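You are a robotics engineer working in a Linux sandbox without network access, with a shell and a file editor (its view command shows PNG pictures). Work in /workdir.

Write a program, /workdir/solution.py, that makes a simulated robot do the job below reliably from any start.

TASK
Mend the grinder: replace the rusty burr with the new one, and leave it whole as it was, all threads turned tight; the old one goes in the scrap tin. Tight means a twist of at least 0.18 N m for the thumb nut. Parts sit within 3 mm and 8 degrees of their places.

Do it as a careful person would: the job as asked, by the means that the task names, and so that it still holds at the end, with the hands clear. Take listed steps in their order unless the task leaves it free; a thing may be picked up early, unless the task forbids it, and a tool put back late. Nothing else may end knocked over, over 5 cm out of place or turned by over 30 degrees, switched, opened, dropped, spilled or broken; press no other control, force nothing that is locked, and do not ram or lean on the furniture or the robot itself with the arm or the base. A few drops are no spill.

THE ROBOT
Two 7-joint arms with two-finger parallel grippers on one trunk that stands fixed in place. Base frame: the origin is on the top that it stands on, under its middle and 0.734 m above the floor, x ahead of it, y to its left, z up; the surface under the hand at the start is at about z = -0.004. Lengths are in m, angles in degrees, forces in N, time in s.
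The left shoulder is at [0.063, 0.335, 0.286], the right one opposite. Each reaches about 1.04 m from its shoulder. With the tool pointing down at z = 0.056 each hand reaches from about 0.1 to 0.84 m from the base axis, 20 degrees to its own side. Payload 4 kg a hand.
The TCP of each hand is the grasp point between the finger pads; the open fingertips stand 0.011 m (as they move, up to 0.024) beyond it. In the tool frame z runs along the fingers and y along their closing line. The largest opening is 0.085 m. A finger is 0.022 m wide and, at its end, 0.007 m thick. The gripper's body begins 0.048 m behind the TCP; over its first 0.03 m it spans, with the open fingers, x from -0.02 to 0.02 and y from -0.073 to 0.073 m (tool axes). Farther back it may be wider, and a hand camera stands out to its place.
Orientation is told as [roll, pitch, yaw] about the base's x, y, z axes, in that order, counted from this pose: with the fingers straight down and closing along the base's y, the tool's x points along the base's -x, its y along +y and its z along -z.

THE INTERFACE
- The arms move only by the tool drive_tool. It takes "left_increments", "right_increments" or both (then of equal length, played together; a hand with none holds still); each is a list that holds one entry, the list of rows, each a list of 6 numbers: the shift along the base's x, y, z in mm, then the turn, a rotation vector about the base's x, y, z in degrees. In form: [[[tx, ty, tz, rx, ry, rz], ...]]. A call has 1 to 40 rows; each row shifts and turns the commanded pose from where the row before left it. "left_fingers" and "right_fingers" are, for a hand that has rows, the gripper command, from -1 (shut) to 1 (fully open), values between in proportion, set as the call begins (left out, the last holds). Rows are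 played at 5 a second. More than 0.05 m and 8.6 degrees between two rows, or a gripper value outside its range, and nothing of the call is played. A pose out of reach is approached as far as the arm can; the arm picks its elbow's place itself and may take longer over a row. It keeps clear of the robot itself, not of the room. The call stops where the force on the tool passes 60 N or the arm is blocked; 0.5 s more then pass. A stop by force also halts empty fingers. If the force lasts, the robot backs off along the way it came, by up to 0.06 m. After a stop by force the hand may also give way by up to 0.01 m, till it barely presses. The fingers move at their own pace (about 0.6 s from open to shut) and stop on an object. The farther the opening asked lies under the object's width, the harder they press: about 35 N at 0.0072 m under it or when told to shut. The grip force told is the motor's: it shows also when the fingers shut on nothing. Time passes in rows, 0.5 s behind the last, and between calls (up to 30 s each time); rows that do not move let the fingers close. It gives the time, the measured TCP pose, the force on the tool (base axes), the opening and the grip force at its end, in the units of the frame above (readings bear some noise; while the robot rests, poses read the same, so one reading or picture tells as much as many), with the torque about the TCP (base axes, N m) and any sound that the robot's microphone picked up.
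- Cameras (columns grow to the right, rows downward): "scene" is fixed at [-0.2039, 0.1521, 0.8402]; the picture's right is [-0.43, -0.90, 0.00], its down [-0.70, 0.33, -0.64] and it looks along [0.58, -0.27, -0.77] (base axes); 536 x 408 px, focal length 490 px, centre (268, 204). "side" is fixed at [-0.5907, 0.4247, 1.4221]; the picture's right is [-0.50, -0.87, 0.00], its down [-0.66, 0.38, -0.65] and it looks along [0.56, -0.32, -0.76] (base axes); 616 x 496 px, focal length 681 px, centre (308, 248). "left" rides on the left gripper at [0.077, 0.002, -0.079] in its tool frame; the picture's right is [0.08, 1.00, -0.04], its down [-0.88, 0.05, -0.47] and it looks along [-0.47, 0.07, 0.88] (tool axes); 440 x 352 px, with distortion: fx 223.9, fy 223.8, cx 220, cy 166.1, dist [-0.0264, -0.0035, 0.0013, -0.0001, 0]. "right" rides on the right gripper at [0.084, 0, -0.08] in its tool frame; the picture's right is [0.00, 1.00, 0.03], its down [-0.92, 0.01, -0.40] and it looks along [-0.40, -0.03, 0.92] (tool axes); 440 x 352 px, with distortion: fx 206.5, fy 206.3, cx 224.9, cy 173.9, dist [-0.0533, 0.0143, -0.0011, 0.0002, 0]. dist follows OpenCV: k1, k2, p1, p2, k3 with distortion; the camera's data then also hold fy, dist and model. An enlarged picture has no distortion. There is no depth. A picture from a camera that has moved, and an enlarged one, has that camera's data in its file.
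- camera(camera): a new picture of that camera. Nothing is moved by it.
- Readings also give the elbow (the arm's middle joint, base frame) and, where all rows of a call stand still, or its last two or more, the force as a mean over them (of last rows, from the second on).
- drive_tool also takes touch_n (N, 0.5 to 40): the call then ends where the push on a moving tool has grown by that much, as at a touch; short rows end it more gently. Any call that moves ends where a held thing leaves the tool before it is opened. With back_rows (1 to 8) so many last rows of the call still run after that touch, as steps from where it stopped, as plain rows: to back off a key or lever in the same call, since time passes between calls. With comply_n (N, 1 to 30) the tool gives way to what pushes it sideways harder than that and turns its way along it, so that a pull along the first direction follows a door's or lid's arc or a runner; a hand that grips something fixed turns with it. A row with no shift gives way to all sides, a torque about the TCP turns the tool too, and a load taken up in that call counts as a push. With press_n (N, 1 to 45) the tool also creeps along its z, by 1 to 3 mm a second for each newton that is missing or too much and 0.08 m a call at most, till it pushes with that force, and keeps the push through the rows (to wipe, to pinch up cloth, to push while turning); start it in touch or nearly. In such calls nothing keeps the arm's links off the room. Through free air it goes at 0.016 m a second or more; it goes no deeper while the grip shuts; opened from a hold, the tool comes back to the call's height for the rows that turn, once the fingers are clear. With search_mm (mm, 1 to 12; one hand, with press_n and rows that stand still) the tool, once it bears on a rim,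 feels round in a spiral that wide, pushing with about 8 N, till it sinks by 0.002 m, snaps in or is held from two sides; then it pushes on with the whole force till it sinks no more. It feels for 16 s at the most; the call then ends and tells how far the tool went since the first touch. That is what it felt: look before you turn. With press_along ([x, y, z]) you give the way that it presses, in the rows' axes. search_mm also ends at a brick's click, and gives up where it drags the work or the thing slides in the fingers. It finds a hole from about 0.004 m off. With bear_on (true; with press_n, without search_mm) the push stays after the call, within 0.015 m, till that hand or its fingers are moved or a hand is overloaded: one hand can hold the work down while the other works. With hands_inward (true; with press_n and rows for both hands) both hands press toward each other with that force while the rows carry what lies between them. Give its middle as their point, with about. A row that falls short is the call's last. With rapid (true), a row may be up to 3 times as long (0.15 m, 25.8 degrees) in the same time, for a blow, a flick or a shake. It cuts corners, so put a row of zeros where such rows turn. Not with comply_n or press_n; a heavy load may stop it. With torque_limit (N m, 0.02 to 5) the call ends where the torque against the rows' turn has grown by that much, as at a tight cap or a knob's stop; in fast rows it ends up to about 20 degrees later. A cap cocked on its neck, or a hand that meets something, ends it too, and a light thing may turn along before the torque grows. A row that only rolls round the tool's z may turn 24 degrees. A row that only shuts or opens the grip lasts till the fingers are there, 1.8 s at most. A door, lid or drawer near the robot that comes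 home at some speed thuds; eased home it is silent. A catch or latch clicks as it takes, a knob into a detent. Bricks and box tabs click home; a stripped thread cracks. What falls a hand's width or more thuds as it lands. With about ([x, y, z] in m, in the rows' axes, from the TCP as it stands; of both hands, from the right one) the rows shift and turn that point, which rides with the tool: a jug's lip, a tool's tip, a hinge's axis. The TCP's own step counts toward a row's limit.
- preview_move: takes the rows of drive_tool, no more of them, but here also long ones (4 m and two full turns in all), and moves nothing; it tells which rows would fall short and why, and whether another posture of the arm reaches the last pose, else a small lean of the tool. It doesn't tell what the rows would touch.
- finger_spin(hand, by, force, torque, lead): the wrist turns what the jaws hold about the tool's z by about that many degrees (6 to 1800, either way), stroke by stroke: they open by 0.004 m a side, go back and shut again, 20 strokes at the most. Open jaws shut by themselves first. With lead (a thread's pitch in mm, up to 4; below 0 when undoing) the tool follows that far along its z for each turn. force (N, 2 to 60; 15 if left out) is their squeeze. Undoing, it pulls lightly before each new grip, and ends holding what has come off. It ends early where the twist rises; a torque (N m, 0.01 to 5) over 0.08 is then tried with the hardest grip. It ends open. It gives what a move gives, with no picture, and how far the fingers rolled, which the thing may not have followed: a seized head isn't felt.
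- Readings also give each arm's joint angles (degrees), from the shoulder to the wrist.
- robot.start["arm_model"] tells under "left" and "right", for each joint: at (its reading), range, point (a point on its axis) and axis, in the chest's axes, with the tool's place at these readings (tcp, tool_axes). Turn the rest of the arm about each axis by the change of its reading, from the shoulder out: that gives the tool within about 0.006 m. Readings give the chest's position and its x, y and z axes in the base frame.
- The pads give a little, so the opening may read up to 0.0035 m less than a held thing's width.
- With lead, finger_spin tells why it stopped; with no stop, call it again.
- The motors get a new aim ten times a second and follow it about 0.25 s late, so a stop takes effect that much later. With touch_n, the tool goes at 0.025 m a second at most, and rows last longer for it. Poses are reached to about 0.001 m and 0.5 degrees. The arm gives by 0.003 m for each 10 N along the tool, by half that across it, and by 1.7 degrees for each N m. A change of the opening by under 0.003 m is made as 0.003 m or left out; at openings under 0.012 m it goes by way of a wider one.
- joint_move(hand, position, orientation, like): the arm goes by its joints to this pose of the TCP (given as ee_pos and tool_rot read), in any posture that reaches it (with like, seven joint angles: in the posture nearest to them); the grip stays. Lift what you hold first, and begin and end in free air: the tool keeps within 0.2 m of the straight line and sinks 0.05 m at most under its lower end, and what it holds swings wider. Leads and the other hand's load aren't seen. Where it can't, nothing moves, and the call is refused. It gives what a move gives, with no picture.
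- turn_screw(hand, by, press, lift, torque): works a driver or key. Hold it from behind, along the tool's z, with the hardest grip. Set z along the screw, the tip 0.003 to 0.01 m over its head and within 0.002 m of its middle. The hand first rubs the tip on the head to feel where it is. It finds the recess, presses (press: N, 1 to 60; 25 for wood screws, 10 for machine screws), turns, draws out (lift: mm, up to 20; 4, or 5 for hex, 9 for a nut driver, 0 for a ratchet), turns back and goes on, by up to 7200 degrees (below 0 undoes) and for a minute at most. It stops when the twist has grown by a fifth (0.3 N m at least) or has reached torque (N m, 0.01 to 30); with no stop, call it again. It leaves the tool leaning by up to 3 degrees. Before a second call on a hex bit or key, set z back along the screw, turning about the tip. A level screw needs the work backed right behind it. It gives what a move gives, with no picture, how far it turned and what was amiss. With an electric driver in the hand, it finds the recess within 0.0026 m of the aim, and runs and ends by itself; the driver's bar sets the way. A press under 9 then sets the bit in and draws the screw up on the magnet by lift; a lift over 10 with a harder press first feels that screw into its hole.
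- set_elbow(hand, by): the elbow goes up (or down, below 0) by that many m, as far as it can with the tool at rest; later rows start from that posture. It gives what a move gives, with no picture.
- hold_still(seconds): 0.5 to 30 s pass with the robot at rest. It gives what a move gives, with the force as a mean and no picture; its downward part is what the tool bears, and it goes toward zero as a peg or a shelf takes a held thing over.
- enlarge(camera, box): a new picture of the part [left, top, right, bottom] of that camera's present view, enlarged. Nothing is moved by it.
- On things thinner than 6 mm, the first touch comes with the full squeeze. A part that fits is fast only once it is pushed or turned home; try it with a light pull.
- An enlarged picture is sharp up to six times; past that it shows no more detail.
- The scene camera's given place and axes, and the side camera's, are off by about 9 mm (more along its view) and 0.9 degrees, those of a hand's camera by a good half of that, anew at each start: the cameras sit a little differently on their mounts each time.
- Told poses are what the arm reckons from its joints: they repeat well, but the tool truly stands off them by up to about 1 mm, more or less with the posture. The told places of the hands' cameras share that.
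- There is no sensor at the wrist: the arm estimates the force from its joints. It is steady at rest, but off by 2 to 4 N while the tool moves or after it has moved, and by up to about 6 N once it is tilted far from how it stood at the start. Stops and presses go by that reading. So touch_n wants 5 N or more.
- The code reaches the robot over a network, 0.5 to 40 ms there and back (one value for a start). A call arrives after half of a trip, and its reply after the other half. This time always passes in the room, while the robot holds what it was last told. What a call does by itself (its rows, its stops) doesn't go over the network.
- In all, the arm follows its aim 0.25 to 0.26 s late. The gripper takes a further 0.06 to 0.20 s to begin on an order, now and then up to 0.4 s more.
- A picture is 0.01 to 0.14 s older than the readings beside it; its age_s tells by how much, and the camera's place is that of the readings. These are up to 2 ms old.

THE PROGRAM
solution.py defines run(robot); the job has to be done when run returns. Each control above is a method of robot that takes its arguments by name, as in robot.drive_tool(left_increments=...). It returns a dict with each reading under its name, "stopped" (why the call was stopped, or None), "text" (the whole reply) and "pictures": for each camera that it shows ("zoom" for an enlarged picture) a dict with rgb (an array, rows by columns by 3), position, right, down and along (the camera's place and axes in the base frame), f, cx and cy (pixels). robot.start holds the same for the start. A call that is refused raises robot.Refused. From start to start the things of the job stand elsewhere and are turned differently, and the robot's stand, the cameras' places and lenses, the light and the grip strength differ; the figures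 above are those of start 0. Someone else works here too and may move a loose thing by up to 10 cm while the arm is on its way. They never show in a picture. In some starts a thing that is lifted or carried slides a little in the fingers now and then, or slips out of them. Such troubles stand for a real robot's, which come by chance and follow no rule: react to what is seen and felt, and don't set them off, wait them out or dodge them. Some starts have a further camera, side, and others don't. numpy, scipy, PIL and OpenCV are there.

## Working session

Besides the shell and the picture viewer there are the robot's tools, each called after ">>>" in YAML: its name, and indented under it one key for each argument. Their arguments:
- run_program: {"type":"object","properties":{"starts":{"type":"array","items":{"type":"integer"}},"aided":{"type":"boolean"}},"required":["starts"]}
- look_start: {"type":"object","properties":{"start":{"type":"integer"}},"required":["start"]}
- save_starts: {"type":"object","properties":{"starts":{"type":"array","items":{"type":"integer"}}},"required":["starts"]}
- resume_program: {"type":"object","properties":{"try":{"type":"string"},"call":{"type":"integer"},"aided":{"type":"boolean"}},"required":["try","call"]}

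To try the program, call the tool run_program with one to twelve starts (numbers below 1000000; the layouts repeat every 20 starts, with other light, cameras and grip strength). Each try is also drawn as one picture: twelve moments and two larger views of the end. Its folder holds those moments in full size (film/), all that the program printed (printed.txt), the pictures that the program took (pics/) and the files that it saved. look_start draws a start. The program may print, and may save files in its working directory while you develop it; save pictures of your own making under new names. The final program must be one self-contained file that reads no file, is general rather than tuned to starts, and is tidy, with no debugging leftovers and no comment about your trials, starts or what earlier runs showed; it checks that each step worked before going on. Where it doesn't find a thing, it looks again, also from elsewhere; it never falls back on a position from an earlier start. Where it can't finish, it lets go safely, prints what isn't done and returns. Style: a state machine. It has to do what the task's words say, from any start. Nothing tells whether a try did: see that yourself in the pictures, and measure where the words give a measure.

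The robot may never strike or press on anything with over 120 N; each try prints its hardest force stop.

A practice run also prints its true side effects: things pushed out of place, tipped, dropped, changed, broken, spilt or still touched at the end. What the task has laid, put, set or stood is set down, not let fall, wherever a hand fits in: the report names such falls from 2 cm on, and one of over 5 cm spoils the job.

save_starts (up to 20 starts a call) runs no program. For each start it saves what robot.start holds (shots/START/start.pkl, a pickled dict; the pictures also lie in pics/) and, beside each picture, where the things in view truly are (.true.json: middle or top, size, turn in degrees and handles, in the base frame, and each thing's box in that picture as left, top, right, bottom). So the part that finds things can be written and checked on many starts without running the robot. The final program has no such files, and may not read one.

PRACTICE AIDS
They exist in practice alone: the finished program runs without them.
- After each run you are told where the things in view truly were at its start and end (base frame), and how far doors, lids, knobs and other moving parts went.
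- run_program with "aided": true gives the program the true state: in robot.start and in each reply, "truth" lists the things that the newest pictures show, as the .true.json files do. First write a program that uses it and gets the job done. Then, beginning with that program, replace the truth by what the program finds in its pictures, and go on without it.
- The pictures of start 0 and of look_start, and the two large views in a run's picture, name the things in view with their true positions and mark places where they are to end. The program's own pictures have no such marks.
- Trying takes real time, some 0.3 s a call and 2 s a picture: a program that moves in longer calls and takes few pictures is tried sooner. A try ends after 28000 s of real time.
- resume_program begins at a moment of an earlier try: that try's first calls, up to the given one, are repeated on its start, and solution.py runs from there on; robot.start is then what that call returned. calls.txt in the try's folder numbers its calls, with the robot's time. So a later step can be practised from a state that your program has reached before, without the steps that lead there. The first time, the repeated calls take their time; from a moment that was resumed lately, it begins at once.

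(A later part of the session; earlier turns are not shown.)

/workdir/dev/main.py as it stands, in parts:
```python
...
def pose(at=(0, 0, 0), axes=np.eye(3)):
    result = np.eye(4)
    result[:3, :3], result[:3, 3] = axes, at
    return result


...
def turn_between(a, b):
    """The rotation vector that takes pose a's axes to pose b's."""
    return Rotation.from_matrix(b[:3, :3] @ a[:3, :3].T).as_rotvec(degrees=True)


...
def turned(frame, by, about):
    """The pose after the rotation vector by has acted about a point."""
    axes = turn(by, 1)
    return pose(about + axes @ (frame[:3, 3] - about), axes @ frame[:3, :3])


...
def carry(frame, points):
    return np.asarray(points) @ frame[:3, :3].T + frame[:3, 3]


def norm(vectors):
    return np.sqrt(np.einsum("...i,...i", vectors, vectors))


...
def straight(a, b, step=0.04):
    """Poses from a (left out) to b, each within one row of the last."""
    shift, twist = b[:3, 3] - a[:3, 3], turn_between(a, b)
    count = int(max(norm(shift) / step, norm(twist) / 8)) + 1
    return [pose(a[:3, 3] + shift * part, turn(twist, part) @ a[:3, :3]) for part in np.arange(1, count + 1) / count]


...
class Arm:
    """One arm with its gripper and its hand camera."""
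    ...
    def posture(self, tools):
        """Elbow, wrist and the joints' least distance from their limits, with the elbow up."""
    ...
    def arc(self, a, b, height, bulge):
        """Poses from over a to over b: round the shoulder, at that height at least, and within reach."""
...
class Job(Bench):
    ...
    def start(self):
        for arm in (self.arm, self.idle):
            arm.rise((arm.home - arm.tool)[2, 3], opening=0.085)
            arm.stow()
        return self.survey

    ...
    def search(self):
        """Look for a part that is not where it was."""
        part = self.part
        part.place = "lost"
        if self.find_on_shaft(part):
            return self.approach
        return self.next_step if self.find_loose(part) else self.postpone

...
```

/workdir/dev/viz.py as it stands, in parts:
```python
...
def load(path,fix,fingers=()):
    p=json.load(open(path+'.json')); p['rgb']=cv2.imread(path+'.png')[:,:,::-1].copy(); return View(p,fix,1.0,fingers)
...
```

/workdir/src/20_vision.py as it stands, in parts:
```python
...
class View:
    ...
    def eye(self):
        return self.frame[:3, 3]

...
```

```bash
cd /workdir && cat src/60_states.py; cat dev/hooks.py; cat dev/build.py; cat dev/ed.py
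```

```text
# ---------------------------------------------------------------- the state machine

TIGHT = 0.18  # N m


class Job(Bench):
    """Each state is a method that returns the next one.  steps lists the parts and where they have to go."""

    def __init__(self, robot):
        super().__init__(robot)
        self.steps = [(self.nut, "table"), (self.crank, "table"), (self.hopper, "table"), (self.old, "tin"),
                      (self.new, "grinder"), (self.hopper, "grinder"), (self.crank, "grinder"), (self.nut, "grinder")]
        self.views, self.setbacks, self.effort = [], 0, 0

    def run(self):
        state = self.start
        while state:
            try:
                state = state()
            except (Trouble, ValueError, self.robot.Refused) as trouble:
                print("Setback:", trouble)
                self.setbacks += 1
                state = self.recover
            self.effort += 1
            if state and (self.setbacks > 10 or self.effort > 90):
                state = self.give_up

    @property
    def part(self):
        return self.steps[0][0]

    @property
    def goal(self):
        return self.steps[0][1]

    def start(self):
        for arm in (self.arm, self.idle):
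            arm.rise((arm.home - arm.tool)[2, 3], opening=0.085)
            arm.stow()
        return self.survey

    def survey(self):
        """Look over the table, and find the leaflet and the tin."""
        for arm in self.tour(LOOKOUTS[self.setbacks % 2]):
            self.views += arm.look_round()
            arm.white[:] = white_of([view for view in self.views if view.white is arm.white])
        leaflet, self.tin = find_leaflet(self.views, self.table), find_tin(self.views, self.table)
        self.known[1:] = [body for body in (leaflet, self.tin) if body]
        if not self.tin:
            raise Trouble("the scrap tin is not to be seen")
        return self.measure

    def measure(self):
        """Measure the grinder closely, and with it the table's height and the hand's camera; find the new burr."""
        for hopper in self.candidates(self.views, self.hopper, self.table + self.hopper.seat, (0.95, 1, 1.05)):
            self.stand_grinder(hopper)
            self.use_better(lambda arm: self.best_grasp(arm, self.hopper, "table")[1], 0.9)
            if self.calibrate(hopper, sized=False):
                break
        else:
            raise Trouble("the grinder is not to be seen")
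        self.stand_grinder(hopper)
        self.table = self.base.at[2]
        view, others = self.arm.look(self.nut, 0.085), [self.nut, self.hopper]
        for part in (self.crank, self.hopper):
            trials = [part.moved(upright(part.at, yaw)) for yaw in span(part.period / 2, 2)]
            part.frame = view.best_of(trials, MM, others).frame
            if self.arm.look(part, 0.012).fit(part, np.eye(3) * MM, np.eye(3) * 2, others) < LIKELY:
                raise Trouble(f"the {part.name} is not to be seen")
            part.seat_yaw, others = yaw_of(part.frame), [self.nut, self.crank]
        self.stand_grinder(hopper)
        self.known += self.grinder()
        burrs = self.candidates(self.views, self.new, self.table)
        self.new.frame, self.new.place = (burrs[0].frame, "table") if burrs else (self.tin.frame, "lost")
        self.known.append(self.new)
        return self.approach

    def approach(self):
        """Bring the better placed hand over the next part, and see just where that is."""
        part = self.part
        if part.place == "lost":
            return self.search
        self.use_better(lambda arm: self.best_grasp(arm, part, self.goal)[1], 0.3)
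        for body in (self.hopper, part):
            if not self.arm.calibrated and body.place != "lost" and self.best_view(self.arm, body)[1] > 0.2:
                self.calibrate(body.moved(body.frame))
        if not self.arm.calibrated:
            part.place = part.place if part.place == "grinder" else "lost"
            raise Trouble(f"the {self.arm.side} hand's camera could not be checked")
        self.grasp, merit = self.best_grasp(self.arm, part, self.goal)
        if merit <= 0:
            return self.postpone
        if part is self.nut and part.place == "grinder":
            self.grasp = part.grasp(self.stroke()[0] - yaw_of(part.frame))
        self.arm.jaws(self.grasp.opening)
        self.travel(shifted(part.frame @ self.grasp.tool, Z * self.hover(part)))
        if part.place != "grinder":
            return self.grip if self.sight_part(part, 0.018) else self.search
        self.sight_grinder()
        if not self.sight_part(part) and self.setbacks % 3 == 2:
            return self.search
        return self.grip

    def search(self):
        """Look for a part that is not where it was."""
        part = self.part
        part.place = "lost"
        if self.find_on_shaft(part):
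            return self.approach
        return self.next_step if self.find_loose(part) else self.postpone

    def postpone(self):
        """A part cannot be seen or reached: take the next one off first, as it may lie in or under that."""
        name = self.part.name
        if self.part.place == "grinder":
            raise Trouble(f"the {name} is out of reach")
        self.part.place = "lost"
        if self.goal == "grinder" or self.steps[1][0].place != "grinder":
            raise Trouble(f"the {name} cannot be seen or reached")
        self.steps[:2] = self.steps[1], self.steps[0]
        return self.approach

    def grip(self):
        arm, part = self.arm, self.part
        if part.place == "grinder" and part is not self.nut:
            raised = self.over_seat(part) * (self.over_seat(part) > 0.005)
            part.frame = upright(self.seat(part)[:3, 3] + Z * raised, yaw_of(part.frame))
        goal = part.frame @ self.grasp.tool
        arm.move(shifted(goal, Z * (arm.tool - goal)[2, 3]))
        if arm.feel(goal, 0.03, 9):
            if (arm.tool - goal)[2, 3] > 0.004:
                raise Trouble(f"the fingers met something on their way to the {part.name}")
            arm.rise(MM)
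        self.close()
        self.grasp.tool = inverse(part.frame) @ arm.tool
        if part is self.nut and part.place == "grinder":
            return self.unscrew
        part.place = "hand"
        return self.lift

    def close(self):
        self.arm.jaws(0)
        if abs(self.arm.opening - self.grasp.width) > 0.003:
            raise Trouble(f"the fingers missed the {self.part.name}")

    def unscrew(self):
        """Turn the nut off stroke by stroke, till it follows a light pull."""
        arm, (low, high) = self.arm, self.stroke()
        turns = max(0, self.over_seat(self.nut) / THREAD_PITCH)
        start = arm.aim[2, 3] - THREAD_PITCH * turns
        while turns < 16:
            arm.roll(high - low, THREAD_PITCH * (high - low) / 360)
            turns += (high - low) / 360
            if turns > 6.3 and not arm.feel(shifted(arm.aim, Z * 0.005), MM):
                self.nut.place = "hand"
                return self.lift
            arm.jaws(self.grasp.opening)
            arm.roll(low - high, start + THREAD_PITCH * min(turns, 6) - arm.aim[2, 3])
            self.close()
        raise Trouble("the thumb nut does not come off")

    def lift(self):
        """Raise the part straight up, clear of the shaft if it is on it."""
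        part = self.part.moved(self.held_frame)
        on_shaft = norm((part.at - self.base.at)[:2]) < 0.03
        height = self.base.top + 0.015 if on_shaft else self.floor(part.middle)[1] + 0.04
        self.arm.rise(max(height - part.bottom, 0), touch_n=10)
        if not self.holding():
            raise Trouble(f"the {self.part.name} left the fingers")
        stands = tilt_of(self.grasp.rest) == 0 and not self.part.fallen
        sits_well = stands and self.sight_in_hand() and self.setbacks % 3 < 2
        return self.mount if self.goal == "grinder" and sits_well else self.set_down

    def set_down(self):
        """Stand the part in the tin, or else on the table."""
        arm, part, place = self.arm, self.part, "table"
        if self.goal == "tin" and not part.fallen:
            frame, merit = self.best_put(self.tin.at, "tin")
            if merit > 0:
                self.stand_off(shifted(frame @ self.grasp.tool, Z * 0.08), 0.07)
                if not self.sight_tin([arm.look(self.tin, 0.06)]) and not any(map(self.sight_tin, self.prowl(self.tin))):
                    raise Trouble("the scrap tin is not to be seen")
                frame, merit = self.best_put(self.tin.at + Z * TIN_FLOOR, "tin")
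                place = "tin" if merit > 0 else "table"
        if place == "table":
            frame = self.free_spot(shared=self.goal != "table")
        self.travel(shifted(frame @ self.grasp.tool, Z * 0.045))
        self.sight_in_hand()
        goal = frame @ self.grasp.tool
        touched = arm.feel(shifted(goal, Z * 0.012), 0.03, 9) or arm.feel(shifted(goal, -Z * 0.015))
        if not touched or not self.holding() or (arm.tool - goal)[2, 3] > 0.012:
            raise Trouble(f"the {part.name} did not come down on the {place}")
        self.let_go(place)
        return self.check

    def let_go(self, place):
        part, frame = self.part, self.held_frame
        if tilt_of(frame) < 30:
            frame = upright(frame[:3, 3], yaw_of(frame))
        part.place, part.frame = place, frame
        if place != "grinder":
            part.frame = shifted(frame, Z * (self.floor(part.middle)[1] - part.bottom))
        self.arm.jaws(self.grasp.opening)
        self.arm.rise(self.hover(part))

    def mount(self):
        """Lower the part over the shaft, down to its seat."""
        arm, part = self.arm, self.part
        if part is self.nut:
            part.seat_yaw = self.stroke()[1] - heading(self.grasp.tool)
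        elif not part.period:
            part.seat_yaw = yaw_of(self.best_put(self.seat(part)[:3, 3], "grinder")[0])

        def over(height):
            return shifted(self.seat(part), Z * height) @ self.grasp.tool

        if self.access(arm, part, "grinder", [over(0)], self.grasp.opening)[0] <= 0:
            return self.set_down
        clear = self.clearing(part)
        self.stand_off(over(clear + 0.025), 0.04)
        self.sight_grinder()
        arm.move(over(clear + 0.025))
        arm.move(over(clear + 0.012))
        if not self.sight_in_hand():
            return self.set_down
        arm.move(over(clear + 0.004), 0.005)
        goal = over(-0.005)
        for attempt in range(6):
            arm.feel(goal, 0.003)
            if not self.holding():
                raise Trouble(f"the {part.name} left the fingers")
            if self.over_seat(part) < (0.0085 if part is self.nut else 0.0025):
                break
            if attempt % 2:
                arm.drive(REST, press_n=8, search_mm=3, press_along=[0, 0, -1])
                goal = shifted(goal, (arm.tool - goal)[:3, 3] * [0.8, 0.8, 0])
            else:
                arm.move(shifted(goal, Z * ((arm.tool - goal)[2, 3] + 0.003)))
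        else:
            raise Trouble(f"the {part.name} does not go down the shaft")
        if part is self.nut:
            return self.start_thread
        self.let_go("grinder")
        return self.check

    def start_thread(self):
        """Give the nut its first stroke, about its own axis, before letting go of it."""
        arm, nut, (low, high) = self.arm, self.nut, self.stroke()
        nut.frame, pressed = upright(self.held_frame[:3, 3]), shifted(arm.aim, -Z * MM)
        stopped = arm.follow([turned(pressed, -Z * angle, nut.at) for angle in np.arange(0, high - low, 8)])
        nut.place = "grinder"
        if stopped:
            raise Trouble(stopped)
        arm.jaws(self.grasp.opening)
        arm.move(nut.frame @ nut.grasp(low).tool)
        return self.screw_on

    def screw_on(self):
        """Turn the nut down with a light grip, stroke by stroke, till it is seen to go no lower."""
        arm, nut, (low, high) = self.arm, self.nut, self.stroke()
        feed, heights = THREAD_PITCH * (high - low) / 360, []
        recent = int(1.2 * THREAD_PITCH / feed) + 1
        while len(heights) * feed < 0.012:
            arm.roll((high - heading(arm.aim) + 30) % 360 - 30)
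            if not self.sight_part(nut, 0.002):
                raise Trouble("the thumb nut is not on the shaft")
            heights.append(self.over_seat(nut))
            arm.move(upright(nut.at) @ nut.grasp(high).tool)
            if len(heights) > recent and heights[-1] < 0.002 and heights[-1 - recent] - heights[-1] < recent * feed / 2:
                return self.tighten
            if len(heights) * feed > 0.005 and min(heights) > max(heights[0] - 0.0015, 0.002):
                break
            arm.jaws(self.grasp.width - 0.004)
            arm.roll(low - high, -feed)
            arm.jaws(self.grasp.opening)
        raise Trouble("the thumb nut does not run down its thread")

    def tighten(self):
        """Twist the nut with the hardest grip.  The twist that it took is what goes when the fingers open."""
        arm, (low, high), twists = self.arm, self.stroke(), [0.0]
        for _ in range(int(min(high - low, 120) / 8)):
            self.close()
            arm.roll(-8)
            loaded = arm.twist
            arm.jaws(self.grasp.opening)
            twists.append(loaded - arm.twist)
            if sorted(twists)[-2] > 1.4 * TIGHT:
                break
        if sorted(twists)[-2] < 1.1 * TIGHT:
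            return self.screw_on
        arm.rise(HOVER)
        return self.check

    def check(self):
        """See that the part is where it was put."""
        part = self.part
        if not self.sight_part(part, 0.006 if part.place == "grinder" else 0.012):
            return self.search
        if part.place == "tin" and not self.in_tin(part):
            part.place = "table"
        if part.place == "grinder":
            askew = part.period and abs(wrap(yaw_of(part.frame) - part.seat_yaw)) > 5
            if askew or self.over_seat(part) > 0.003:
                raise Trouble(f"the {part.name} does not sit in its place")
        return self.next_step

    def next_step(self):
        part = self.part
        if part.place == self.goal and (part.place == "tin" or not part.fallen):
            self.steps.pop(0)
            self.setbacks = self.effort = 0
        elif self.setbacks % 3 == 2:
            self.setbacks += 1
        return self.approach if self.steps else self.finish

    def recover(self):
        """After a setback: draw the hand clear, and take the step up again from where things are."""
        self.arm.drive(REST)
        if not self.steps:
            return None
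        if self.new not in self.known:
            return self.survey
        if self.holding():
            return self.lift
        if self.held:
            self.part.place, self.part.frame = "lost", self.held_frame
        self.withdraw()
        return self.approach

    def withdraw(self):
        """Open the fingers, once they no longer pull on the shaft, and raise the hand."""
        arm = self.arm
        if 0.002 < arm.opening < 0.012:
            arm.feel(shifted(arm.aim, -Z * 0.12), 0.004, 7)
        arm.jaws(max(arm.opening, self.grasp.opening) if self.grasp else 0.085)
        arm.follow(straight(arm.aim, shifted(arm.aim, Z * np.clip(0.27 - arm.tool[2, 3], 0, 0.12)), 0.02))

    def finish(self):
        print("The grinder is mended.")
        self.travel(self.arm.home)

    def give_up(self):
        """Put down what is held, where it meets a support, and tell what is left."""
        print("Not done:", "; ".join(f"{part.name} to the {goal}" for part, goal in self.steps))
        with contextlib.suppress(Trouble, ValueError, self.robot.Refused):
            if self.holding():
                self.lift()
                self.travel(shifted(self.free_spot(shared=False) @ self.grasp.tool, Z * 0.045))
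        with contextlib.suppress(self.robot.Refused):
            if self.holding():
                self.arm.feel(shifted(self.arm.aim, Z * (self.table - self.arm.aim[2, 3])), 0.005)
            self.withdraw()


def run(robot):
    Job(robot).run()
# ======== development hooks (not part of the final program)
import time as _time, pickle as _pickle, traceback as _tb, os as _os
np.set_printoptions(precision=1, suppress=True, linewidth=250)
_LOG=open('log.txt','w'); _T={}; _K={}; _N=[0]; _t=[0.0]; _JOB=[None]
_os.makedirs('fits',exist_ok=True); _os.makedirs('state',exist_ok=True)
def _log(*a): print('%3d %5.0f'%(_N[0],_t[0]),*a,file=_LOG,flush=True)
class _Robot:
    def __init__(s,r): s.r=r; s.start=r.start; s.Refused=r.Refused; s.upd(r.start)
    def upd(s,o):
        for t in o.get('truth') or []: _T[t['name']]=dict(t,n=_N[0])
    def __getattr__(s,name):
        def call(**kw):
            _N[0]+=1
            o=getattr(s.r,name)(**kw); s.upd(o); _t[0]=o.get('time',_t[0])
            if name not in ('enlarge','camera','preview_move'):
                h=kw.get('hand') or ('left' if 'left_increments' in kw else 'right')
                extra=[x for x in o['text'].split('\n') if not x.startswith(('time','left_','right_','chest','left joints','right joints'))]
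                opts={k:(round(v,2) if isinstance(v,float) else v) for k,v in kw.items() if 'increments' not in k and k not in('hand','like','position','orientation')}
                _log('   .',name[:5],h[0],len(kw.get(h+'_increments',[[]])[0]),opts or '',np.array(o[h+'_ee_pos'])*1000,o[h+'_tool_rot'],'F',o[h+'_contact_force'],'Mz',o[h+'_ft_torque'][2],'w %.1f'%(o[h+'_gripper_width']*1000),o[h+'_finger_force'],'q',np.array(o[h+'_joint angles']).astype(int),extra or '')
                if 'heard' in o['text']: _log('HEARD',extra)
            return o
        return call
_NAMES={id(NUT):['thumb nut'],id(CRANK):['grinder crank'],id(HOPPER):['brass hopper'],id(BURR):['burr','rusty burr'],id(BASE):['grinder base']}
_fit=View.fit
def _fit2(self,body,shifts,turns=(),others=()):
    import inspect
    share=_fit(self,body,shifts,turns,others); who=inspect.stack()[1].function
    if who=='calibrate': return share
    c=body.moved(pose()).corners(); mid=(c.min(0)+c.max(0))/2
    if body.shape is BASE: mid[2]=c.max(0)[2]/2
    mid=carry(body.frame,mid); names=_NAMES.get(id(body.shape),['?']); ts=[_T[n] for n in names if n in _T]; tr=''
    if ts:
        t=min(ts,key=lambda t:norm(mid-t['centre'])); tr='ERR %s yaw %.0f tilt(true) %s%s'%((mid-t['centre'])*1000,wrap(yaw_of(body.frame)-t['yaw']),t['tilt'],'' if t['n']==_N[0] else ' stale')
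        if body.shape is NUT: tr+=' nutyaw %s'%t['yaw']
    _log('fit',who,names[0],'%.2f'%share,body.at*1000,'yaw %.1f tilt %.1f'%(yaw_of(body.frame),tilt_of(body.frame)),tr)
    im=np.ascontiguousarray(self.rgb[:,:,::-1]).copy()
    P,_=body.edges(self.eye,[*others,*self.fingers])
    for u in self.project(P): cv2.circle(im,tuple(np.clip(np.round(u*16),-1e6,1e6).astype(int).tolist()),10,(0,255,0),-1,cv2.LINE_AA,4)
    cv2.putText(im,'%d %s %.2f'%(_N[0],who,share),(4,16),0,.5,(255,255,0),1); _K[_N[0]]=k=_K.get(_N[0],-1)+1; tag='%03d'%_N[0]+('_%d'%k if k else ''); cv2.imwrite('fits/%s.jpg'%tag,im)
    _pickle.dump(dict(frame=body.frame,scale=body.scale,name=names[0],fix=self.fix.copy(),tool=_JOB[0].arm.tool,opening=_JOB[0].arm.opening,who=who,truth=dict(_T)),open('fits/%s.pkl'%tag,'wb'))
    return share
View.fit=_fit2
_cal=calibrate
def calibrate(views,body,point,sized):
    w=_cal(views,body,point,sized); _log('CAL',len(views),'worst %.2f'%(w*1000),'fix',views[0].fix[:3]*1000,np.degrees(views[0].fix[3:]),'at',body.at*1000,'s %.4f'%body.scale); return w
_SHAPES=dict(NUT=NUT,CRANK=CRANK,HOPPER=HOPPER,BURR=BURR,BASE=BASE,CASE=CASE,TIN=TIN,LEAFLET=LEAFLET,STAND=STAND)
class _P(_pickle.Pickler):
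    def persistent_id(s,o):
        if isinstance(o,_Robot): return 'robot'
        for k,v in _SHAPES.items():
            if o is v: return k
        if isinstance(o,type) and o.__name__ in ('Job','Grasp','Arm','Part','Body','View','Bar','Lathe'): return o.__name__
def _wrap_state(name):
    f=getattr(Job,name)
    def g(self,*a):
        _log('STATE',name,self.steps[0][0].name if self.steps else '',self.arm.side,'cpu %.0f'%_time.process_time())
        v,self.views=self.views,[]; _P(open('state/%03d_%s.pkl'%(_N[0],name),'wb')).dump(self); self.views=v
        try: return f(self,*a)
        except Exception as e: _log('TROUBLE',name,repr(e),[(x.name,x.lineno) for x in _tb.extract_tb(e.__traceback__)][1:]); raise
    setattr(Job,name,g)
for _n in 'start survey measure approach search grip unscrew lift set_down mount screw_on tighten check recover finish give_up postpone start_thread'.split():
    if hasattr(Job,_n): _wrap_state(_n)
_MODE=open('/workdir/dev/mode.txt').read().split(); _rng=np.random.default_rng(); _dropped=set()
_travel=Bench.travel
def _travel2(self,goal):
    if 'drop' in _MODE and self.held and len(self.steps) not in _dropped and str(len(self.steps)) in _MODE:
        _dropped.add(len(self.steps)); arm=self.arm; path=arm.route(goal,self.obstacles(),self.load())
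        if 'low' in _MODE:
            f=self.free_spot(False); g=shifted(f@self.grasp.tool,Z*.06); _travel(self,g)
            ax=g[:3,0] if self.held is self.crank else g[:3,1]; a=_rng.uniform(50,62)*(1 if self.held.pitch==0 else -1)
            arm.follow(straight(arm.aim,turned(g,ax*a,g[:3,3])))
        else:
            arm.follow(path[:_rng.integers(1,min(len(path),12))]); arm.follow(straight(arm.aim,turned(arm.aim,np.r_[_rng.normal(size=2)*7,0],arm.aim[:3,3])))
        arm.jaws(.06); arm.jaws(0); raise Trouble('TEST DROP')
    _travel(self,goal)
Bench.travel=_travel2
_next=Job.next_step
def _next2(self):
    s=_next(self)
    return None if 'end%d'%len(self.steps) in _MODE else s
Job.next_step=_next2
def run(robot):
    r=_Robot(robot); t0=_time.time(); res='/workdir/dev/resume.txt'
    if 'arm_model' not in robot.start or robot.start.get('time',1)>0.5:
        path=open(res).read().strip()
        class U(_pickle.Unpickler):
            def persistent_load(s,k): return r if k=='robot' else globals()[k]
        job=U(open(path,'rb')).load(); n,name=_os.path.basename(path)[:-4].split('_',1); _N[0]=int(n); job.start=getattr(job,name)
    else: job=Job(r)
    _JOB[0]=job
    if 'start' in job.__dict__:
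        first=job.__dict__.pop('start'); Job.start=lambda self:first
    import builtins; globals()["print"]=lambda *a,**k: builtins.print(*a,**k) if k or a[0]!="Setback:" else None
    job.run(); _log('END real %.0f'%(_time.time()-t0))
import glob,sys
src='\n\n'.join(open(f).read() for f in sorted(glob.glob('/workdir/src/*.py')))
open('/workdir/dev/main.py','w').write(src)
if len(sys.argv)>1:
    extra='' if sys.argv[1]=='final' else '\n\n'+open('/workdir/dev/'+sys.argv[1]).read()
    open('/workdir/solution.py','w').write(src+extra)
def rep(f,*pairs):
    p='/workdir/src/'+f if not f.startswith('/') else f; s=open(p).read()
    for a,b in zip(pairs[::2],pairs[1::2]):
        assert s.count(a)==1,(f,s.count(a),a)
        s=s.replace(a,b)
    open(p,'w').write(s)
def fn(f,name,new):
    import re
    p='/workdir/src/'+f; s=open(p).read()
    m=re.search(r'^( *)def '+name+r'\(.*?\n(?=\n+(?:\1(?:def |@|# |class )|\S)|\Z)',s,re.S|re.M); assert m,name
    s=s[:m.start()]+new.lstrip('\n')+s[m.end():] if new.strip() else s[:m.start()]+s[m.end():].lstrip('\n')
    open(p,'w').write(s)
```

```bash
cd /workdir && ls; ls runs 2>/dev/null | tail -20; cat dev/flow.py; cat dev/lg.sh; cat dev/sumry.sh; cat dev/moved.py; cat dev/swiv.py; cat dev/viz.py; cat dev/near.py; nproc
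```

```text
dev
pics
runs
shots
solution.py
src
src_v1
start0
tools
019_start1
019_start2
019_start3
020_start0
021_start0
021_start1
021_start2
021_start3
021_start4
021_start5
021_start6
021_start7
022_start10
022_start11
022_start8
022_start9
023_start12
023_start13
023_start14
023_start15
import glob,sys,re
for d in sorted(glob.glob('/workdir/runs/%s*'%sys.argv[1])):
    o=[];last=None;n=0
    for l in open(d+'/log.txt'):
        w=l.split()
        if 'STATE' in l:
            part=' '.join(w[4:-3])
            if part!=last: o.append('\n  '+part.upper()); last=part; n=0
            if w[3] in('search','postpone','give_up','finish') or (w[3] in ('set_down','mount','tighten')): n+=1; o.append(w[3][:4]+w[0]) if n<14 else 0
        elif 'TROUBLE' in l and n<14:
            m=re.search(r"(\w+)\(['\"](.*?)['\"]\) \[",l); t=(m.group(2) if m else l[20:]); t=re.sub(r'stopped in row \d+ \(\w+ hand\): ','',t); o.append('!%s:%s<%s>'%(w[0],w[3][:4],t[:22] if 'held thing' in t or 'force on' in t else t[:48]))
    print(d.split('/')[-1],l.split()[1]+'s',' '.join(o))
#!/bin/bash
awk -v a=$2 -v b=$3 '$1>=a && $1<=b' /workdir/runs/$1/log.txt | sed -E "s/ +/ /g; s/\[ /[/g; s/ \]/]/g; s/,//g; s/ q \[[^]]*\]//; s/stopped in //; s/\((left|right) hand\): //; s/the force on the tool changed.*/TOUCH/; s/'//g; s/(left|right)_fingers/f/; s/\. drive//" | cut -c1-${4:-150}
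#!/bin/bash
for d in /workdir/runs/$1_start*; do echo "== $(basename $d) $(tail -1 $d/log.txt) searches $(grep -c search_mm $d/log.txt) minshare $(grep ' fit ' $d/log.txt | sed 's/.* \(0\.[0-9][0-9]\) \[.*ERR.*/\1/' | sort | head -4 | cut -c1-4| tr '\n' ' ')"; grep -E 'TROUBLE|HEARD|STATE search' $d/log.txt | uniq -f2 | cut -c1-170 | head -${2:-6}; done
import pickle,glob,sys,numpy as np
np.set_printoptions(precision=0,suppress=True)
for d in sorted(glob.glob('/workdir/runs/%s_start*'%sys.argv[1])):
    last={}
    for f in sorted(glob.glob(d+'/fits/*.pkl')):
        T=pickle.load(open(f,'rb'))['truth']
        for k in ('grinder base','scrap tin','grinder leaflet'):
            t=T.get(k)
            if not t: continue
            c=np.array(t['centre'])*1000
            if k in last and np.linalg.norm(c-last[k][0])>2: print(d[-7:],k,last[k][1],'->',t['n'],last[k][0],c)
            last[k]=(c,t['n'])
from viz import *
import re
st=pickle.load(open('/workdir/shots/0/start.pkl','rb'))
class R: start=st
A={s[0]:Arm(R,s) for s in ('left','right')}
def fk(side,q):
    m=st['arm_model'][side]; T=np.eye(4); P=[]
    for a,p,ax,v in zip(m['at'],m['point'],m['axis'],q):
        P.append(carry(T,p)); T=T@turned(pose(),np.array(ax)*(v-a),np.array(p))
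    return np.array(P)+st['chest position']
rows=[]
for f in glob.glob('/workdir/runs/02[1-9]_start*/log.txt'):
    last=None
    for l in open(f):
        m=re.search(r'\. (drive|joint|set_e) (\w) .*?\[([-\d. ]+)\] \[([-\d., ]+)\] F.* q \[([-\d ]+)\]',l)
        if not m: continue
        a=A[m[2]]; p=np.array(m[3].split(),float)/1000; r=eval(m[4]); q=np.array(m[5].split(),float)
        if last is not None and abs(q-last).max()<8: continue
        last=q; T=pose(p,Rotation.from_euler('xyz',r,degrees=True).as_matrix()@np.diag([-1,1,-1]))
        e0,w,ease=a.posture(T[None]); e=fk(a.side,q)[3]; u=unit(w[0]-a.shoulder); up=unit(Z-u*u[2]); d=e-a.shoulder
        fo=unit(w[0]-e0[0])
        rows.append([m[2]=='l',bearing([d@up,d@np.cross(u,up)]),bearing([fo@T[:3,0],fo@T[:3,1]]),np.degrees(np.arccos(fo@T[:3,2])),180-tilt_of(T),np.degrees(np.arcsin(T[:3,2]@np.cross(u,up))),wrap(heading(T)-a.easy_yaw(p)),*q])
rows=np.array(rows); np.save('/tmp/sw.npy',rows); print(len(rows),st['arm_model']['left']['range'])
for lo,hi in ((0,10),(10,35),(35,90)):
    r=rows[(rows[:,4]>=lo)&(rows[:,4]<hi)]; print('tilt',lo,hi,len(r))
    for a in range(-180,180,45):
        s=r[(r[:,2]>=a)&(r[:,2]<a+45),1]
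        if len(s): print('   roll',a,len(s),np.percentile(s,[0,10,50,90,100]).round())
print('flipped wrist',(rows[:,12]<0).mean(),'|j3|>120',(abs(rows[:,9])>120).mean())
import sys; sys.path.insert(0,'/workdir/dev')
from main import *
import json,pickle,glob
np.set_printoptions(precision=2,suppress=True,linewidth=200)
def load(path,fix,fingers=()):
    p=json.load(open(path+'.json')); p['rgb']=cv2.imread(path+'.png')[:,:,::-1].copy(); return View(p,fix,1.0,fingers)
def overlay(view,bodies,others=(),k=2,label=None):
    im=cv2.resize(np.ascontiguousarray(view.rgb[:,:,::-1]),None,fx=k,fy=k,interpolation=cv2.INTER_CUBIC)
    for b in bodies:
        P,_=b.edges(view.eye,[o for o in [*bodies,*others,*view.fingers] if o is not b])
        for u in (view.project(P)+.5)*k-.5: cv2.circle(im,tuple(np.clip(np.round(u*16),-1e6,1e6).astype(int).tolist()),14,(0,255,0),-1,cv2.LINE_AA,4)
    if label: cv2.putText(im,label,(4,18),0,0.55,(255,255,0),2)
    return im
def sheet(ims,cols,path='/tmp/m.png'):
    h=max(i.shape[0] for i in ims); w=max(i.shape[1] for i in ims)
    S=np.zeros((h*((len(ims)+cols-1)//cols),w*cols,3),np.uint8)
    for n,i in enumerate(ims): S[n//cols*h:n//cols*h+i.shape[0],n%cols*w:n%cols*w+i.shape[1]]=i
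    cv2.imwrite(path,S)
import main as _m
def job_at(path):
    class U(pickle.Unpickler):
        def persistent_load(s,k): return None if k=='robot' else getattr(_m,k)
    return U(open(path,'rb')).load()
def pic_of(d,n):
    calls=[int(l.split()[0].strip(':.')) for l in open(d+'/calls.txt') if 'enlarge' in l]
    return sorted(glob.glob(d+'/pics/*zoom.png'),key=lambda p:int(p.split('/')[-1].split('_')[0]))[calls.index(n)][:-4]
SH={'thumb nut':'NUT','grinder crank':'CRANK','brass hopper':'HOPPER','burr':'BURR','grinder base':'BASE'}
def fit_at(run,n):
    d='/workdir/runs/'+run; r=pickle.load(open(d+'/fits/%03d.pkl'%n,'rb'))
    return load(pic_of(d,n),r['fix'],[Body(fingers(r['opening']),r['tool'])]),Body(getattr(_m,SH[r['name']]),r['frame'],r['scale']),r
"""best fit per call among those near the truth"""
from viz import *
def rows(run,a,b):
    best={}
    for f in sorted(glob.glob('/workdir/runs/%s/fits/*.pkl'%run)):
        n=int(f.split('/')[-1][:-4].split('_')[0])
        if not a<=n<=b: continue
        best.setdefault(n,[]).append(f)
    L={}
    for l in open('/workdir/runs/%s/log.txt'%run):
        if ' fit ' in l: L.setdefault(int(l.split()[0]),[]).append(l)
    import re
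    for n in sorted(best):
        sh=[float(re.search(r' (\d\.\d\d) \[',l)[1]) for l in L[n]]; k=int(np.argmax(sh)); l=L[n][k]
        e=np.array(re.search(r'ERR \[(.*?)\]',l)[1].split(),float)
        if norm(e)<35: yield n,best[n][k][:-4]+'.jpg','%d %s %s t%s/%s e%s'%(n,l.split()[3][:5],sh,re.search(r'tilt ([\d]+)',l)[1],l.split('tilt(true)')[1].split()[0],e.round().astype(int))
if __name__=='__main__':
    ims=[]
    for spec in sys.argv[1:]:
        run,a,b,k=spec.split(':'); R=list(rows(run,int(a),int(b))); R=[R[i] for i in sorted(set(np.linspace(0,len(R)-1,int(k)).round().astype(int)))]
        for n,f,t in R: print(run[-2:],t); ims.append(cv2.resize(cv2.imread(f),None,fx=.75,fy=.75,interpolation=cv2.INTER_AREA))
    sheet(ims,4)
2
```

```bash
cd /workdir && python dev/flow.py 023 | cut -c1-2500
```

```text
023_start12 923s 
  THUMB NUT !2:star<it found no way there; nothing moved> !23:surv<the scrap tin is not to be seen> set_95 !99:set_<TEST DROP> sear102 
  CRANK set_121 !125:set_<TEST DROP> sear128 set_159 
  HOPPER set_175 !179:set_<TEST DROP> sear182 
  RUSTY BURR set_205 !209:set_<TEST DROP> sear212 !340:sear<there is no clear way for the hand> sear343 set_377 set_391 set_406 
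  NEW BURR moun427 !431:moun<TEST DROP> sear434 set_461 set_475 moun490 !491:moun<the hand did not follow> set_494 !495:set_<the hand did not follow> moun498 !499:moun<the hand did not follow> moun502 !503:moun<the hand did not follow> set_506 !507:set_<the hand did not follow> moun510 !511:moun<the hand did not follow> moun514 !515:moun<the hand did not follow> set_518 !519:set_<the hand did not follow> moun522 !523:moun<the hand did not follow>
023_start13 1603s 
  THUMB NUT set_85 !90:set_<TEST DROP> sear93 
  CRANK set_113 !117:set_<TEST DROP> sear120 
  HOPPER set_139 !143:set_<TEST DROP> sear146 
  RUSTY BURR set_178 !182:set_<TEST DROP> sear185 !224:sear<there is no clear way for the hand> sear227 !332:sear<there is no clear way for the hand> sear335 sear427 !471:sear<there is no clear way for the hand> sear474 sear520 !612:sear<there is no clear way for the hand> sear615 !645:sear<the hand did not follow> sear648 !684:sear<the hand did not follow> sear687 !745:grip<the fingers missed the rusty burr> sear751 !842:sear<there is no clear way for the hand> sear845 sear918 !960:sear<there is no clear way for the hand>
023_start14 1216s 
  THUMB NUT set_93 !97:set_<TEST DROP> sear100 
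  CRANK set_119 !123:set_<TEST DROP> sear126 sear139 sear151 sear164 sear178 sear191 !218:grip<the fingers met something on their way to the cr> set_228 
  HOPPER set_244 !248:set_<TEST DROP> sear251 set_271 !272:set_<the arm was blocked (forearm on something outsid> set_274 !278:set_<the hopper did not come down on the table> set_280 !283:set_<the hopper did not come down on the table> set_285 !289:set_<the hopper did not come down on the table> set_291 sear298 set_433 
  RUSTY BURR set_449 !453:set_<TEST DROP> sear456 set_473 
  NEW BURR moun494 !498:moun<TEST DROP> sear501 moun519
023_start15 304s 
  THUMB NUT set_99 !104:set_<TEST DROP> sear107 set_127 !127:set_<there is no room to put the thumb nut down> set_129 !129:set_<there is no room to put the thumb nut down> set_131 !131:set_<there is no room to put the thumb nut down> set_133 !133:set_<there is no room to put the thumb nut down> set_135 !135:set_<there is no room to put the thumb nut down> set_137 !137:set_<there is no room to put the thumb nut down> set_139 !139:set_<there is no room to put the thumb nut down> set_141 !141:set_<there is no room to put the thumb nut down> set_143 !143:set_<there is no room to put the thumb nut down> set_145 !145:set_<there is no room to put the thumb nut down> give145
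```

```bash
cd /workdir && awk '$1>=452 && $1<=492' runs/023_start12/log.txt | grep -v ' fit ' | sed -E "s/ +/ /g; s/\[ /[/g; s/ \]/]/g; s/,//g; s/F \[[^]]*\] Mz [-0-9.]+//; s/\{[^}]*\}//; s/\['.*//" | cut -c1-130; cd dev; python -c "
from viz import *
st=pickle.load(open('/workdir/shots/0/start.pkl','rb')); m=st['arm_model']['left']
for k in m: print(k,np.round(m[k],3).tolist())
"; head -8 ../runs/023_start12/log.txt | cut -c1-220
```

```text
452 796 . drive r 1  [228.9 206.4 297.9] [-0.3 19.9 -167.5]  w 85.0 0.1 q [63 34 -35 70 39 79 -88] 
453 800 . drive r 19 [271. 163.4 76.2] [0.1 19.8 -68.4]  w 85.0 0.0 q [22 58 -63 99 57 42 6] 
454 800 STATE approach new burr right cpu 141
455 803 . drive r 1  [271. 163.4 76.3] [0.1 19.8 -68.4]  w 49.9 0.1 q [22 58 -63 99 57 42 6] 
456 809 . drive r 27 [259.9 174.7 88.] [0.0 20.8 134.4]  w 49.9 0.0 q [71 52 -13 70 28 73 -138] 
457 809 STATE grip new burr right cpu 143
458 811 . drive r 3 [259.9 174.8 88.1] [0.0 21.3 134.4]  w 49.9 0.1 q [71 53 -13 69 28 73 -138] 
459 814 . drive r 4  [259.9 174.5 32.7] [0.0 21.3 134.4]  w 49.9 0.1 q [71 57 -13 71 30 68 -141] 
460 815 . drive r 1  [259.9 174.6 32.9] [0.0 21.3 134.4]  w 35.5 44.8 q [71 57 -13 71 30 68 -141] 
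460 815 STATE lift new burr right cpu 143
461 818 . drive r 5  [259.7 174.9 71.4] [0.0 21.3 134.4]  w 35.5 44.1 q [71 54 -13 70 29 71 -139] 
461 818 STATE set_down new burr right cpu 143
462 827 . drive r 37 [322.8 207.3 77.9] [-0.1 21.5 -0.7]  w 35.5 44.8 q [34 79 -78 51 52 90 95] 
464 829 . drive r 4  [323.2 207.2 43.4] [-0.2 22.2 -0.7]  w 35.5 44.8 q [34 81 -76 51 53 87 96] 
465 831 . drive r 16  [323.3 207.1 32.3] [-0.2 22.2 -0.7]  w 35.5 44.5 q [34 82 -76 51 53 86 96] ["stopped in row 8 (right hand): 
466 832 . drive r 1  [323.3 207. 32.3] [-0.2 22.2 -0.7]  w 49.5 0.0 q [34 82 -76 51 53 86 96] 
467 834 . drive r 6 [323.6 207.2 87.1] [-0.2 22.2 -0.7]  w 49.5 0.0 q [34 78 -77 50 50 90 96] 
467 834 STATE check new burr right cpu 144
468 834 STATE approach new burr right cpu 145
469 836 . drive r 1  [323.6 207.2 87.] [-0.2 22.2 -0.7]  w 49.5 0.0 q [34 78 -77 50 50 90 96] 
470 839 . drive r 11 [305.6 208.2 86.8] [-0.2 -27.9 1.4]  w 49.5 0.0 q [51 62 -57 82 80 80 55] 
471 839 STATE grip new burr right cpu 146
472 840 . drive r 3 [305.4 208.2 86.5] [0.1 -28.6 1.1]  w 49.5 0.2 q [51 62 -57 83 80 80 54] 
473 843 . drive r 4  [305.6 208.6 31.5] [0.1 -28.6 1.1]  w 49.5 0.0 q [52 66 -53 84 84 76 50] 
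474 844 . drive r 1  [305.6 208.6 31.6] [0.1 -28.6 1.1]  w 35.1 45.4 q [52 66 -53 84 84 76 50] 
474 844 STATE lift new burr right cpu 146
475 847 . drive r 5  [305.2 208. 70.9] [0.1 -28.6 1.1]  w 35.1 44.8 q [51 63 -55 83 81 78 53] 
475 847 STATE set_down new burr right cpu 146
476 854 . drive r 30 [293.5 207.3 68.] [-0.4 55.4 -179.0]  w 35.1 44.6 q [101 59 16 88 57 52 -135] 
478 857 . drive r 4  [293. 207.2 35.1] [0.7 54.6 -178.1]  w 35.1 45.0 q [101 62 15 87 56 50 -137] 
479 859 . drive r 16  [292.9 207.8 23.5] [0.7 54.6 -178.2]  w 34.7 45.1 q [101 64 16 87 56 50 -138] ["stopped in row 9 (right hand
480 860 . drive r 1  [292.8 207.9 23.7] [0.7 54.6 -178.2]  w 49.5 0.1 q [101 64 16 87 56 50 -138] 
481 862 . drive r 6 [293.1 206.9 78.7] [0.7 54.6 -178.2]  w 49.9 0.0 q [101 57 15 88 55 53 -133] 
481 862 STATE check new burr right cpu 147
482 862 STATE approach new burr right cpu 147
483 863 . drive r 1  [293. 206.9 78.5] [0.7 54.6 -178.1]  w 32.0 0.0 q [101 57 15 88 55 53 -133] 
484 869 . drive r 23 [308.6 201.7 102.6] [-0.4 29.8 -59.6]  w 31.6 0.0 q [40 45 -16 89 152 -38 -90] 
485 869 STATE grip new burr right cpu 147
486 870 . drive r 3 [309.7 202.2 102.7] [-0.4 29.8 -59.7]  w 31.6 0.1 q [41 45 -16 89 152 -38 -90] 
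487 873 . drive r 4  [309.8 202.5 48.3] [0.2 29.9 -58.9]  w 32.0 0.1 q [40 50 -16 91 150 -32 -85] 
488 874 . drive r 1  [309.7 202.5 48.3] [0.1 29.9 -58.9]  w 16.8 45.2 q [40 50 -16 91 150 -32 -85] 
488 874 STATE lift new burr right cpu 147
489 877 . drive r 5  [310.1 202.4 87.2] [0.2 29.9 -58.9]  w 16.8 44.7 q [40 46 -16 90 152 -36 -88] 
490 877 STATE mount new burr right cpu 148
491 880 . drive r 28 [278.7 145.6 179.3] [-0.1 29.5 -146.7]  w 16.8 44.5 q [122 42 72 110 131 -33 -175] ["right hand out of reach 
491 880 TROUBLE mount Trouble('the hand did not follow') [('mount' 1446) ('stand_off' 973) ('_travel2' 1659) ('travel' 954) ('go' 
491 880 STATE recover new burr right cpu 148
492 881 . drive r 2 [279.6 145.5 179.3] [0.0 29.5 -146.6]  w 16.8 44.8 q [122 42 72 110 131 -33 -175] 
492 881 STATE lift new burr right cpu 148
at [28.49, 9.37, -10.44, 77.04, 1.7, 93.79, 141.24]
range [[-175.0, 175.0], [-126.0, 126.0], [-175.0, 175.0], [2.0, 145.0], [-175.0, 175.0], [-117.0, 117.0], [-175.0, 175.0]]
point [[0.06, 0.33, -0.128], [0.063, 0.335, 0.0], [0.096, 0.324, 0.208], [0.122, 0.303, 0.415], [0.28, 0.168, 0.429], [0.363, 0.102, 0.436], [0.362, 0.102, 0.269]]
axis [[0.0, 0.0, -1.0], [0.477, 0.879, 0.0], [0.143, -0.078, 0.987], [0.626, 0.779, -0.03], [0.779, -0.624, 0.065], [0.625, 0.781, 0.0], [-0.001, 0.001, -1.0]]
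  0     0 STATE start thumb nut left cpu 0
  1     2    . drive l 8 {'left_fingers': 1.0} [450.5 -83.7 429.1] [-0.2, -0.1, -0.1] F [1.1, 0.5, -1.5] Mz -0.03 w 85.0 0.0 q [ 46  43  -1  18   1 118 133] 
  2     2 TROUBLE start Refused('it found no way there; nothing moved') [('start', 1265), ('stow', 771), ('call', 1598), ('call', 68), ('_answer', 54)]
  2     2 STATE recover thumb nut left cpu 0
  3     3    . drive l 2  [450.5 -83.7 429.1] [-0.2, -0.1, -0.1] F [1.0, 0.4, -1.5] Mz -0.02 w 85.0 0.0 q [ 46  43  -1  18   1 118 133] 
  3     3 STATE survey thumb nut left cpu 0
  4    10    . drive l 32  [361.2 419.3 421.5] [0.3, 15.1, -164.7] F [0.5, -1.9, -1.4] Mz 0.24 w 85.0 0.1 q [ 11 -12  21  97   5  79  -5] 
  7    15    . drive l 19  [620.3  60.6 400.1] [-0.1, 34.8, 164.9] F [-1.0, 0.1, -1.1] Mz 0.25 w 85.0 0.1 q [ 33  18   5  76   7  51 -16] Traceback (most recent call last):
  File "<string>", line 4, in <module>
    for k in m: print(k,np.round(m[k],3).tolist())
                        ~~~~~~~~^^^^^^^^
    return _wrapfunc(a, 'round', decimals=decimals, out=out)
    return _wrapit(obj, method, *args, **kwds)
    result = getattr(arr, method)(*args, **kwds)
numpy._core._exceptions._UFuncOutputCastingError: Cannot cast ufunc 'multiply' output from dtype('float64') to dtype('bool') with casting rule 'same_kind'
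```

```bash
cd /workdir && sed -n '484p' runs/023_start12/calls.txt | cut -c1-400; ls runs/023_start12; ls runs/023_start12/state | grep -E '^48'; cd dev; python swiv.py | tail -1
```

```text
484 868.6 s enlarge
calls.txt
film
film.png
fits
log.txt
pics
printed.txt
solution.py
state
481_check.pkl
482_approach.pkl
485_grip.pkl
488_lift.pkl
flipped wrist 0.0035407182599898838 |j3|>120 0.05209914011127972
```

```bash
cd /workdir/dev && cat > iksim.py <<'E'
from viz import *
import re
st=pickle.load(open('/workdir/shots/0/start.pkl','rb'))
class R: start=st
A={s[0]:Arm(R,s) for s in ('left','right')}
def fk(side,q):
    m=st['arm_model'][side]; T=pose(st['chest position']); P=[];U=[]
    for a,p,ax,v in zip(m['at'],m['point'],m['axis'],q):
        P.append(carry(T,p)); U.append(T[:3,:3]@ax); T=T@turned(pose(),np.array(ax)*(v-a),np.array(p))
    return np.array(P),np.array(U),T@pose(m['tcp'],np.array(m['tool_axes']).T)
def sim(side,q,path,W):
    q=q.copy()
    for g in path:
        for _ in range(2):
            P,U,T=fk(side,q); J=np.c_[np.cross(U,T[:3,3]-P),U*.3].T; e=np.r_[(g-T)[:3,3],np.radians(turn_between(T,g))*.3]
            Jw=J*W; q+=np.degrees(W*(Jw.T@np.linalg.solve(Jw@Jw.T+1e-5*np.eye(6),e)))
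    return q
cases=[]
for f in sorted(glob.glob('/workdir/runs/02[1-9]_start*/log.txt')):
    last={}
    for l in open(f):
        m=re.search(r'\. (drive|joint|set_e) (\w) (\d+) .*?\[([-\d. ]+)\] \[([-\d., ]+)\] F.* q \[([-\d ]+)\]',l)
        if not m: continue
        a=A[m[2]]; p=np.array(m[4].split(),float)/1000; r=eval(m[5]); q=np.array(m[6].split(),float)
        T=pose(p,Rotation.from_euler('xyz',r,degrees=True).as_matrix()@np.diag([-1,1,-1]))
        if m[2] in last and int(m[3])>=15 and 'reach' not in l and norm((T-last[m[2]][0])[:2,3])>.02: cases.append((a,*last[m[2]],T,q))
        last[m[2]]=(T,q)
if __name__=='__main__':
    print(len(cases),st['arm_model']['left'].keys(),np.array(st['arm_model']['left']['tool_axes']))
    rng=np.random.default_rng(0); cs=[cases[i] for i in rng.choice(len(cases),60,False)]
    E=[]
    for a,T0,q0,T,q in cs:
        c=[T0,*a.arc(T0,T,0,0),T]; path=[t for x,y in zip(c,c[1:]) for t in straight(x,y)]
        s=sim(a.side,q0,path,np.ones(7)); e=fk(a.side,q)[0][3]
        E.append([norm(fk(a.side,s)[0][3]-e),norm(a.posture(T[None])[0][0]-e)])
    print(np.percentile(E,[25,50,75,90,100],axis=0))
E
time python iksim.py
```

```text
492 dict_keys(['at', 'range', 'point', 'axis', 'slides', 'tcp', 'tool_axes']) [[-1. -0.  0.]
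 [-0.  1.  0.]
 [-0.  0. -1.]]
[[0.   0.02]
 [0.01 0.03]
 [0.01 0.08]
 [0.03 0.18]
 [0.26 0.34]]
real	0m1.665s
user	0m1.773s
sys	0m0.048s
```

```bash
cd /workdir && for f in runs/*/log.txt; do awk -v f=$f '/STATE/{s=$4" "$5" "$6; if($4=="lift")n=$1} /held thing/ && !/TROUBLE/{print substr(f,6,12),s,"| calls since lift",$1-n,$0}' $f; done | sed -E "s/ +/ /g; s/\[ /[/g; s/ \]/]/g; s/,//g; s/F \[[^]]*\] Mz [-0-9.]+//; s/ q \[[^]]*\]//; s/\(.*//" | cut -c1-200; grep -h 'set_e' runs/02*/log.txt | wc -l; grep -h 'set_e' runs/02*/log.txt | sed -E 's/.* q //' | head -8 | cut -c1-200
```

```text
018_start0/l lift thumb nut | calls since lift 1 91 215 . drive r 3 {'touch_n': 14} [201.9 -14.9 223.3] [0.1 0.2 16.3]  w 0.0 24.9 ['stopped in row 3 
019_start0/l mount hopper left | calls since lift 3 198 435 . drive l 21 [362.2 127.3 278.4] [0.1 0.0 -105.3]  w 0.0 28.3 ['heard: thud' 'stopped in row 5 
019_start0/l mount hopper left | calls since lift 3 198 435 HEARD ['heard: thud' 'stopped in row 5 
021_start0/l mount new burr | calls since lift 3 169 384 . drive l 15 [211.3 136. 126.8] [-0.4 29.6 29.9]  w 0.0 26.6 ['stopped in row 4 
021_start0/l lift hopper right | calls since lift 1 205 465 . drive r 5 [362.3 126.7 118.5] [0.3 -0.3 -44.2]  w 0.0 28.2 ['stopped in row 5 
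021_start0/l mount crank right | calls since lift 3 237 521 . drive r 23 [273. 131.4 192.5] [1.2 0.4 -102.4]  w 0.0 25.4 ['heard: thud' 'stopped in row 14 
021_start0/l mount crank right | calls since lift 3 237 521 HEARD ['heard: thud' 'stopped in row 14 
021_start4/l set_down thumb nut | calls since lift 3 77 188 . drive r 21 [348.6 -36. 199.3] [0.1 -1.2 -60.5]  w 0.0 33.6 ['heard: thud' 'stopped in row 9 
021_start4/l set_down thumb nut | calls since lift 3 77 188 HEARD ['heard: thud' 'stopped in row 9 
021_start7/l lift hopper right | calls since lift 1 112 264 . drive r 11 {'touch_n': 14} [488.6 8.3 274.8] [-0.1 -0.2 118.8]  w 0.0 25.8 ['stopped in row 9 
022_start11/ set_down rusty burr | calls since lift 3 155 330 . drive l 15 [252.1 -195.3 244.6] [-0.1 28.9 10.0]  w 0.0 25.8 ['stopped in row 8 
022_start11/ mount new burr | calls since lift 3 181 381 . drive r 21 [249.5 109.1 297.1] [-0.2 29.1 -47.7]  w 0.0 26.6 ['heard: thud' 'stopped in row 12 
022_start11/ mount new burr | calls since lift 3 181 381 HEARD ['heard: thud' 'stopped in row 12 
022_start8/l set_down hopper left | calls since lift 3 123 274 . drive l 15 [369.7 -23.3 250.5] [-1.1 -0.1 44.8]  w 0.0 25.7 ['heard: thud' 'stopped in row 10 
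022_start8/l set_down hopper left | calls since lift 3 123 274 HEARD ['heard: thud' 'stopped in row 10 
022_start9/l lift rusty burr | calls since lift 1 130 291 . drive l 11 {'touch_n': 14} [477.7 165.5 224.8] [0.1 30.2 -134.9]  w 0.0 27.6 ['stopped in row 7 
022_start9/l mount crank left | calls since lift 3 206 439 . drive l 28 [520.8 -30.5 194.5] [-0.2 -0.1 30.1]  w 0.0 28.5 ['stopped in row 4 
29
[ 45  12 -23 110   5  57 124] ['right hand out of reach, approached as far as the arm can: row 1']
[ 24  17 -22 112 -21  59 116] ['right hand out of reach, approached as far as the arm can: row 1']
[ 50  17 -15 100   4  62 126] ['right hand out of reach, approached as far as the arm can: row 1']
[ -9  36 -12 112 -31  44 129] ['right hand out of reach, approached as far as the arm can: row 1']
[ 77  33 -22  79  12  67 110] ['right hand out of reach, approached as far as the arm can: row 1']
[ 25  16 -14 109 -26  68 122] ['right hand out of reach, approached as far as the arm can: row 1']
[ 27  36   1  82 -34  60  95] ['right hand out of reach, approached as far as the arm can: row 1']
[ 32  11 -31 110   7  60  92] ['right hand out of reach, approached as far as the arm can: row 1']
```

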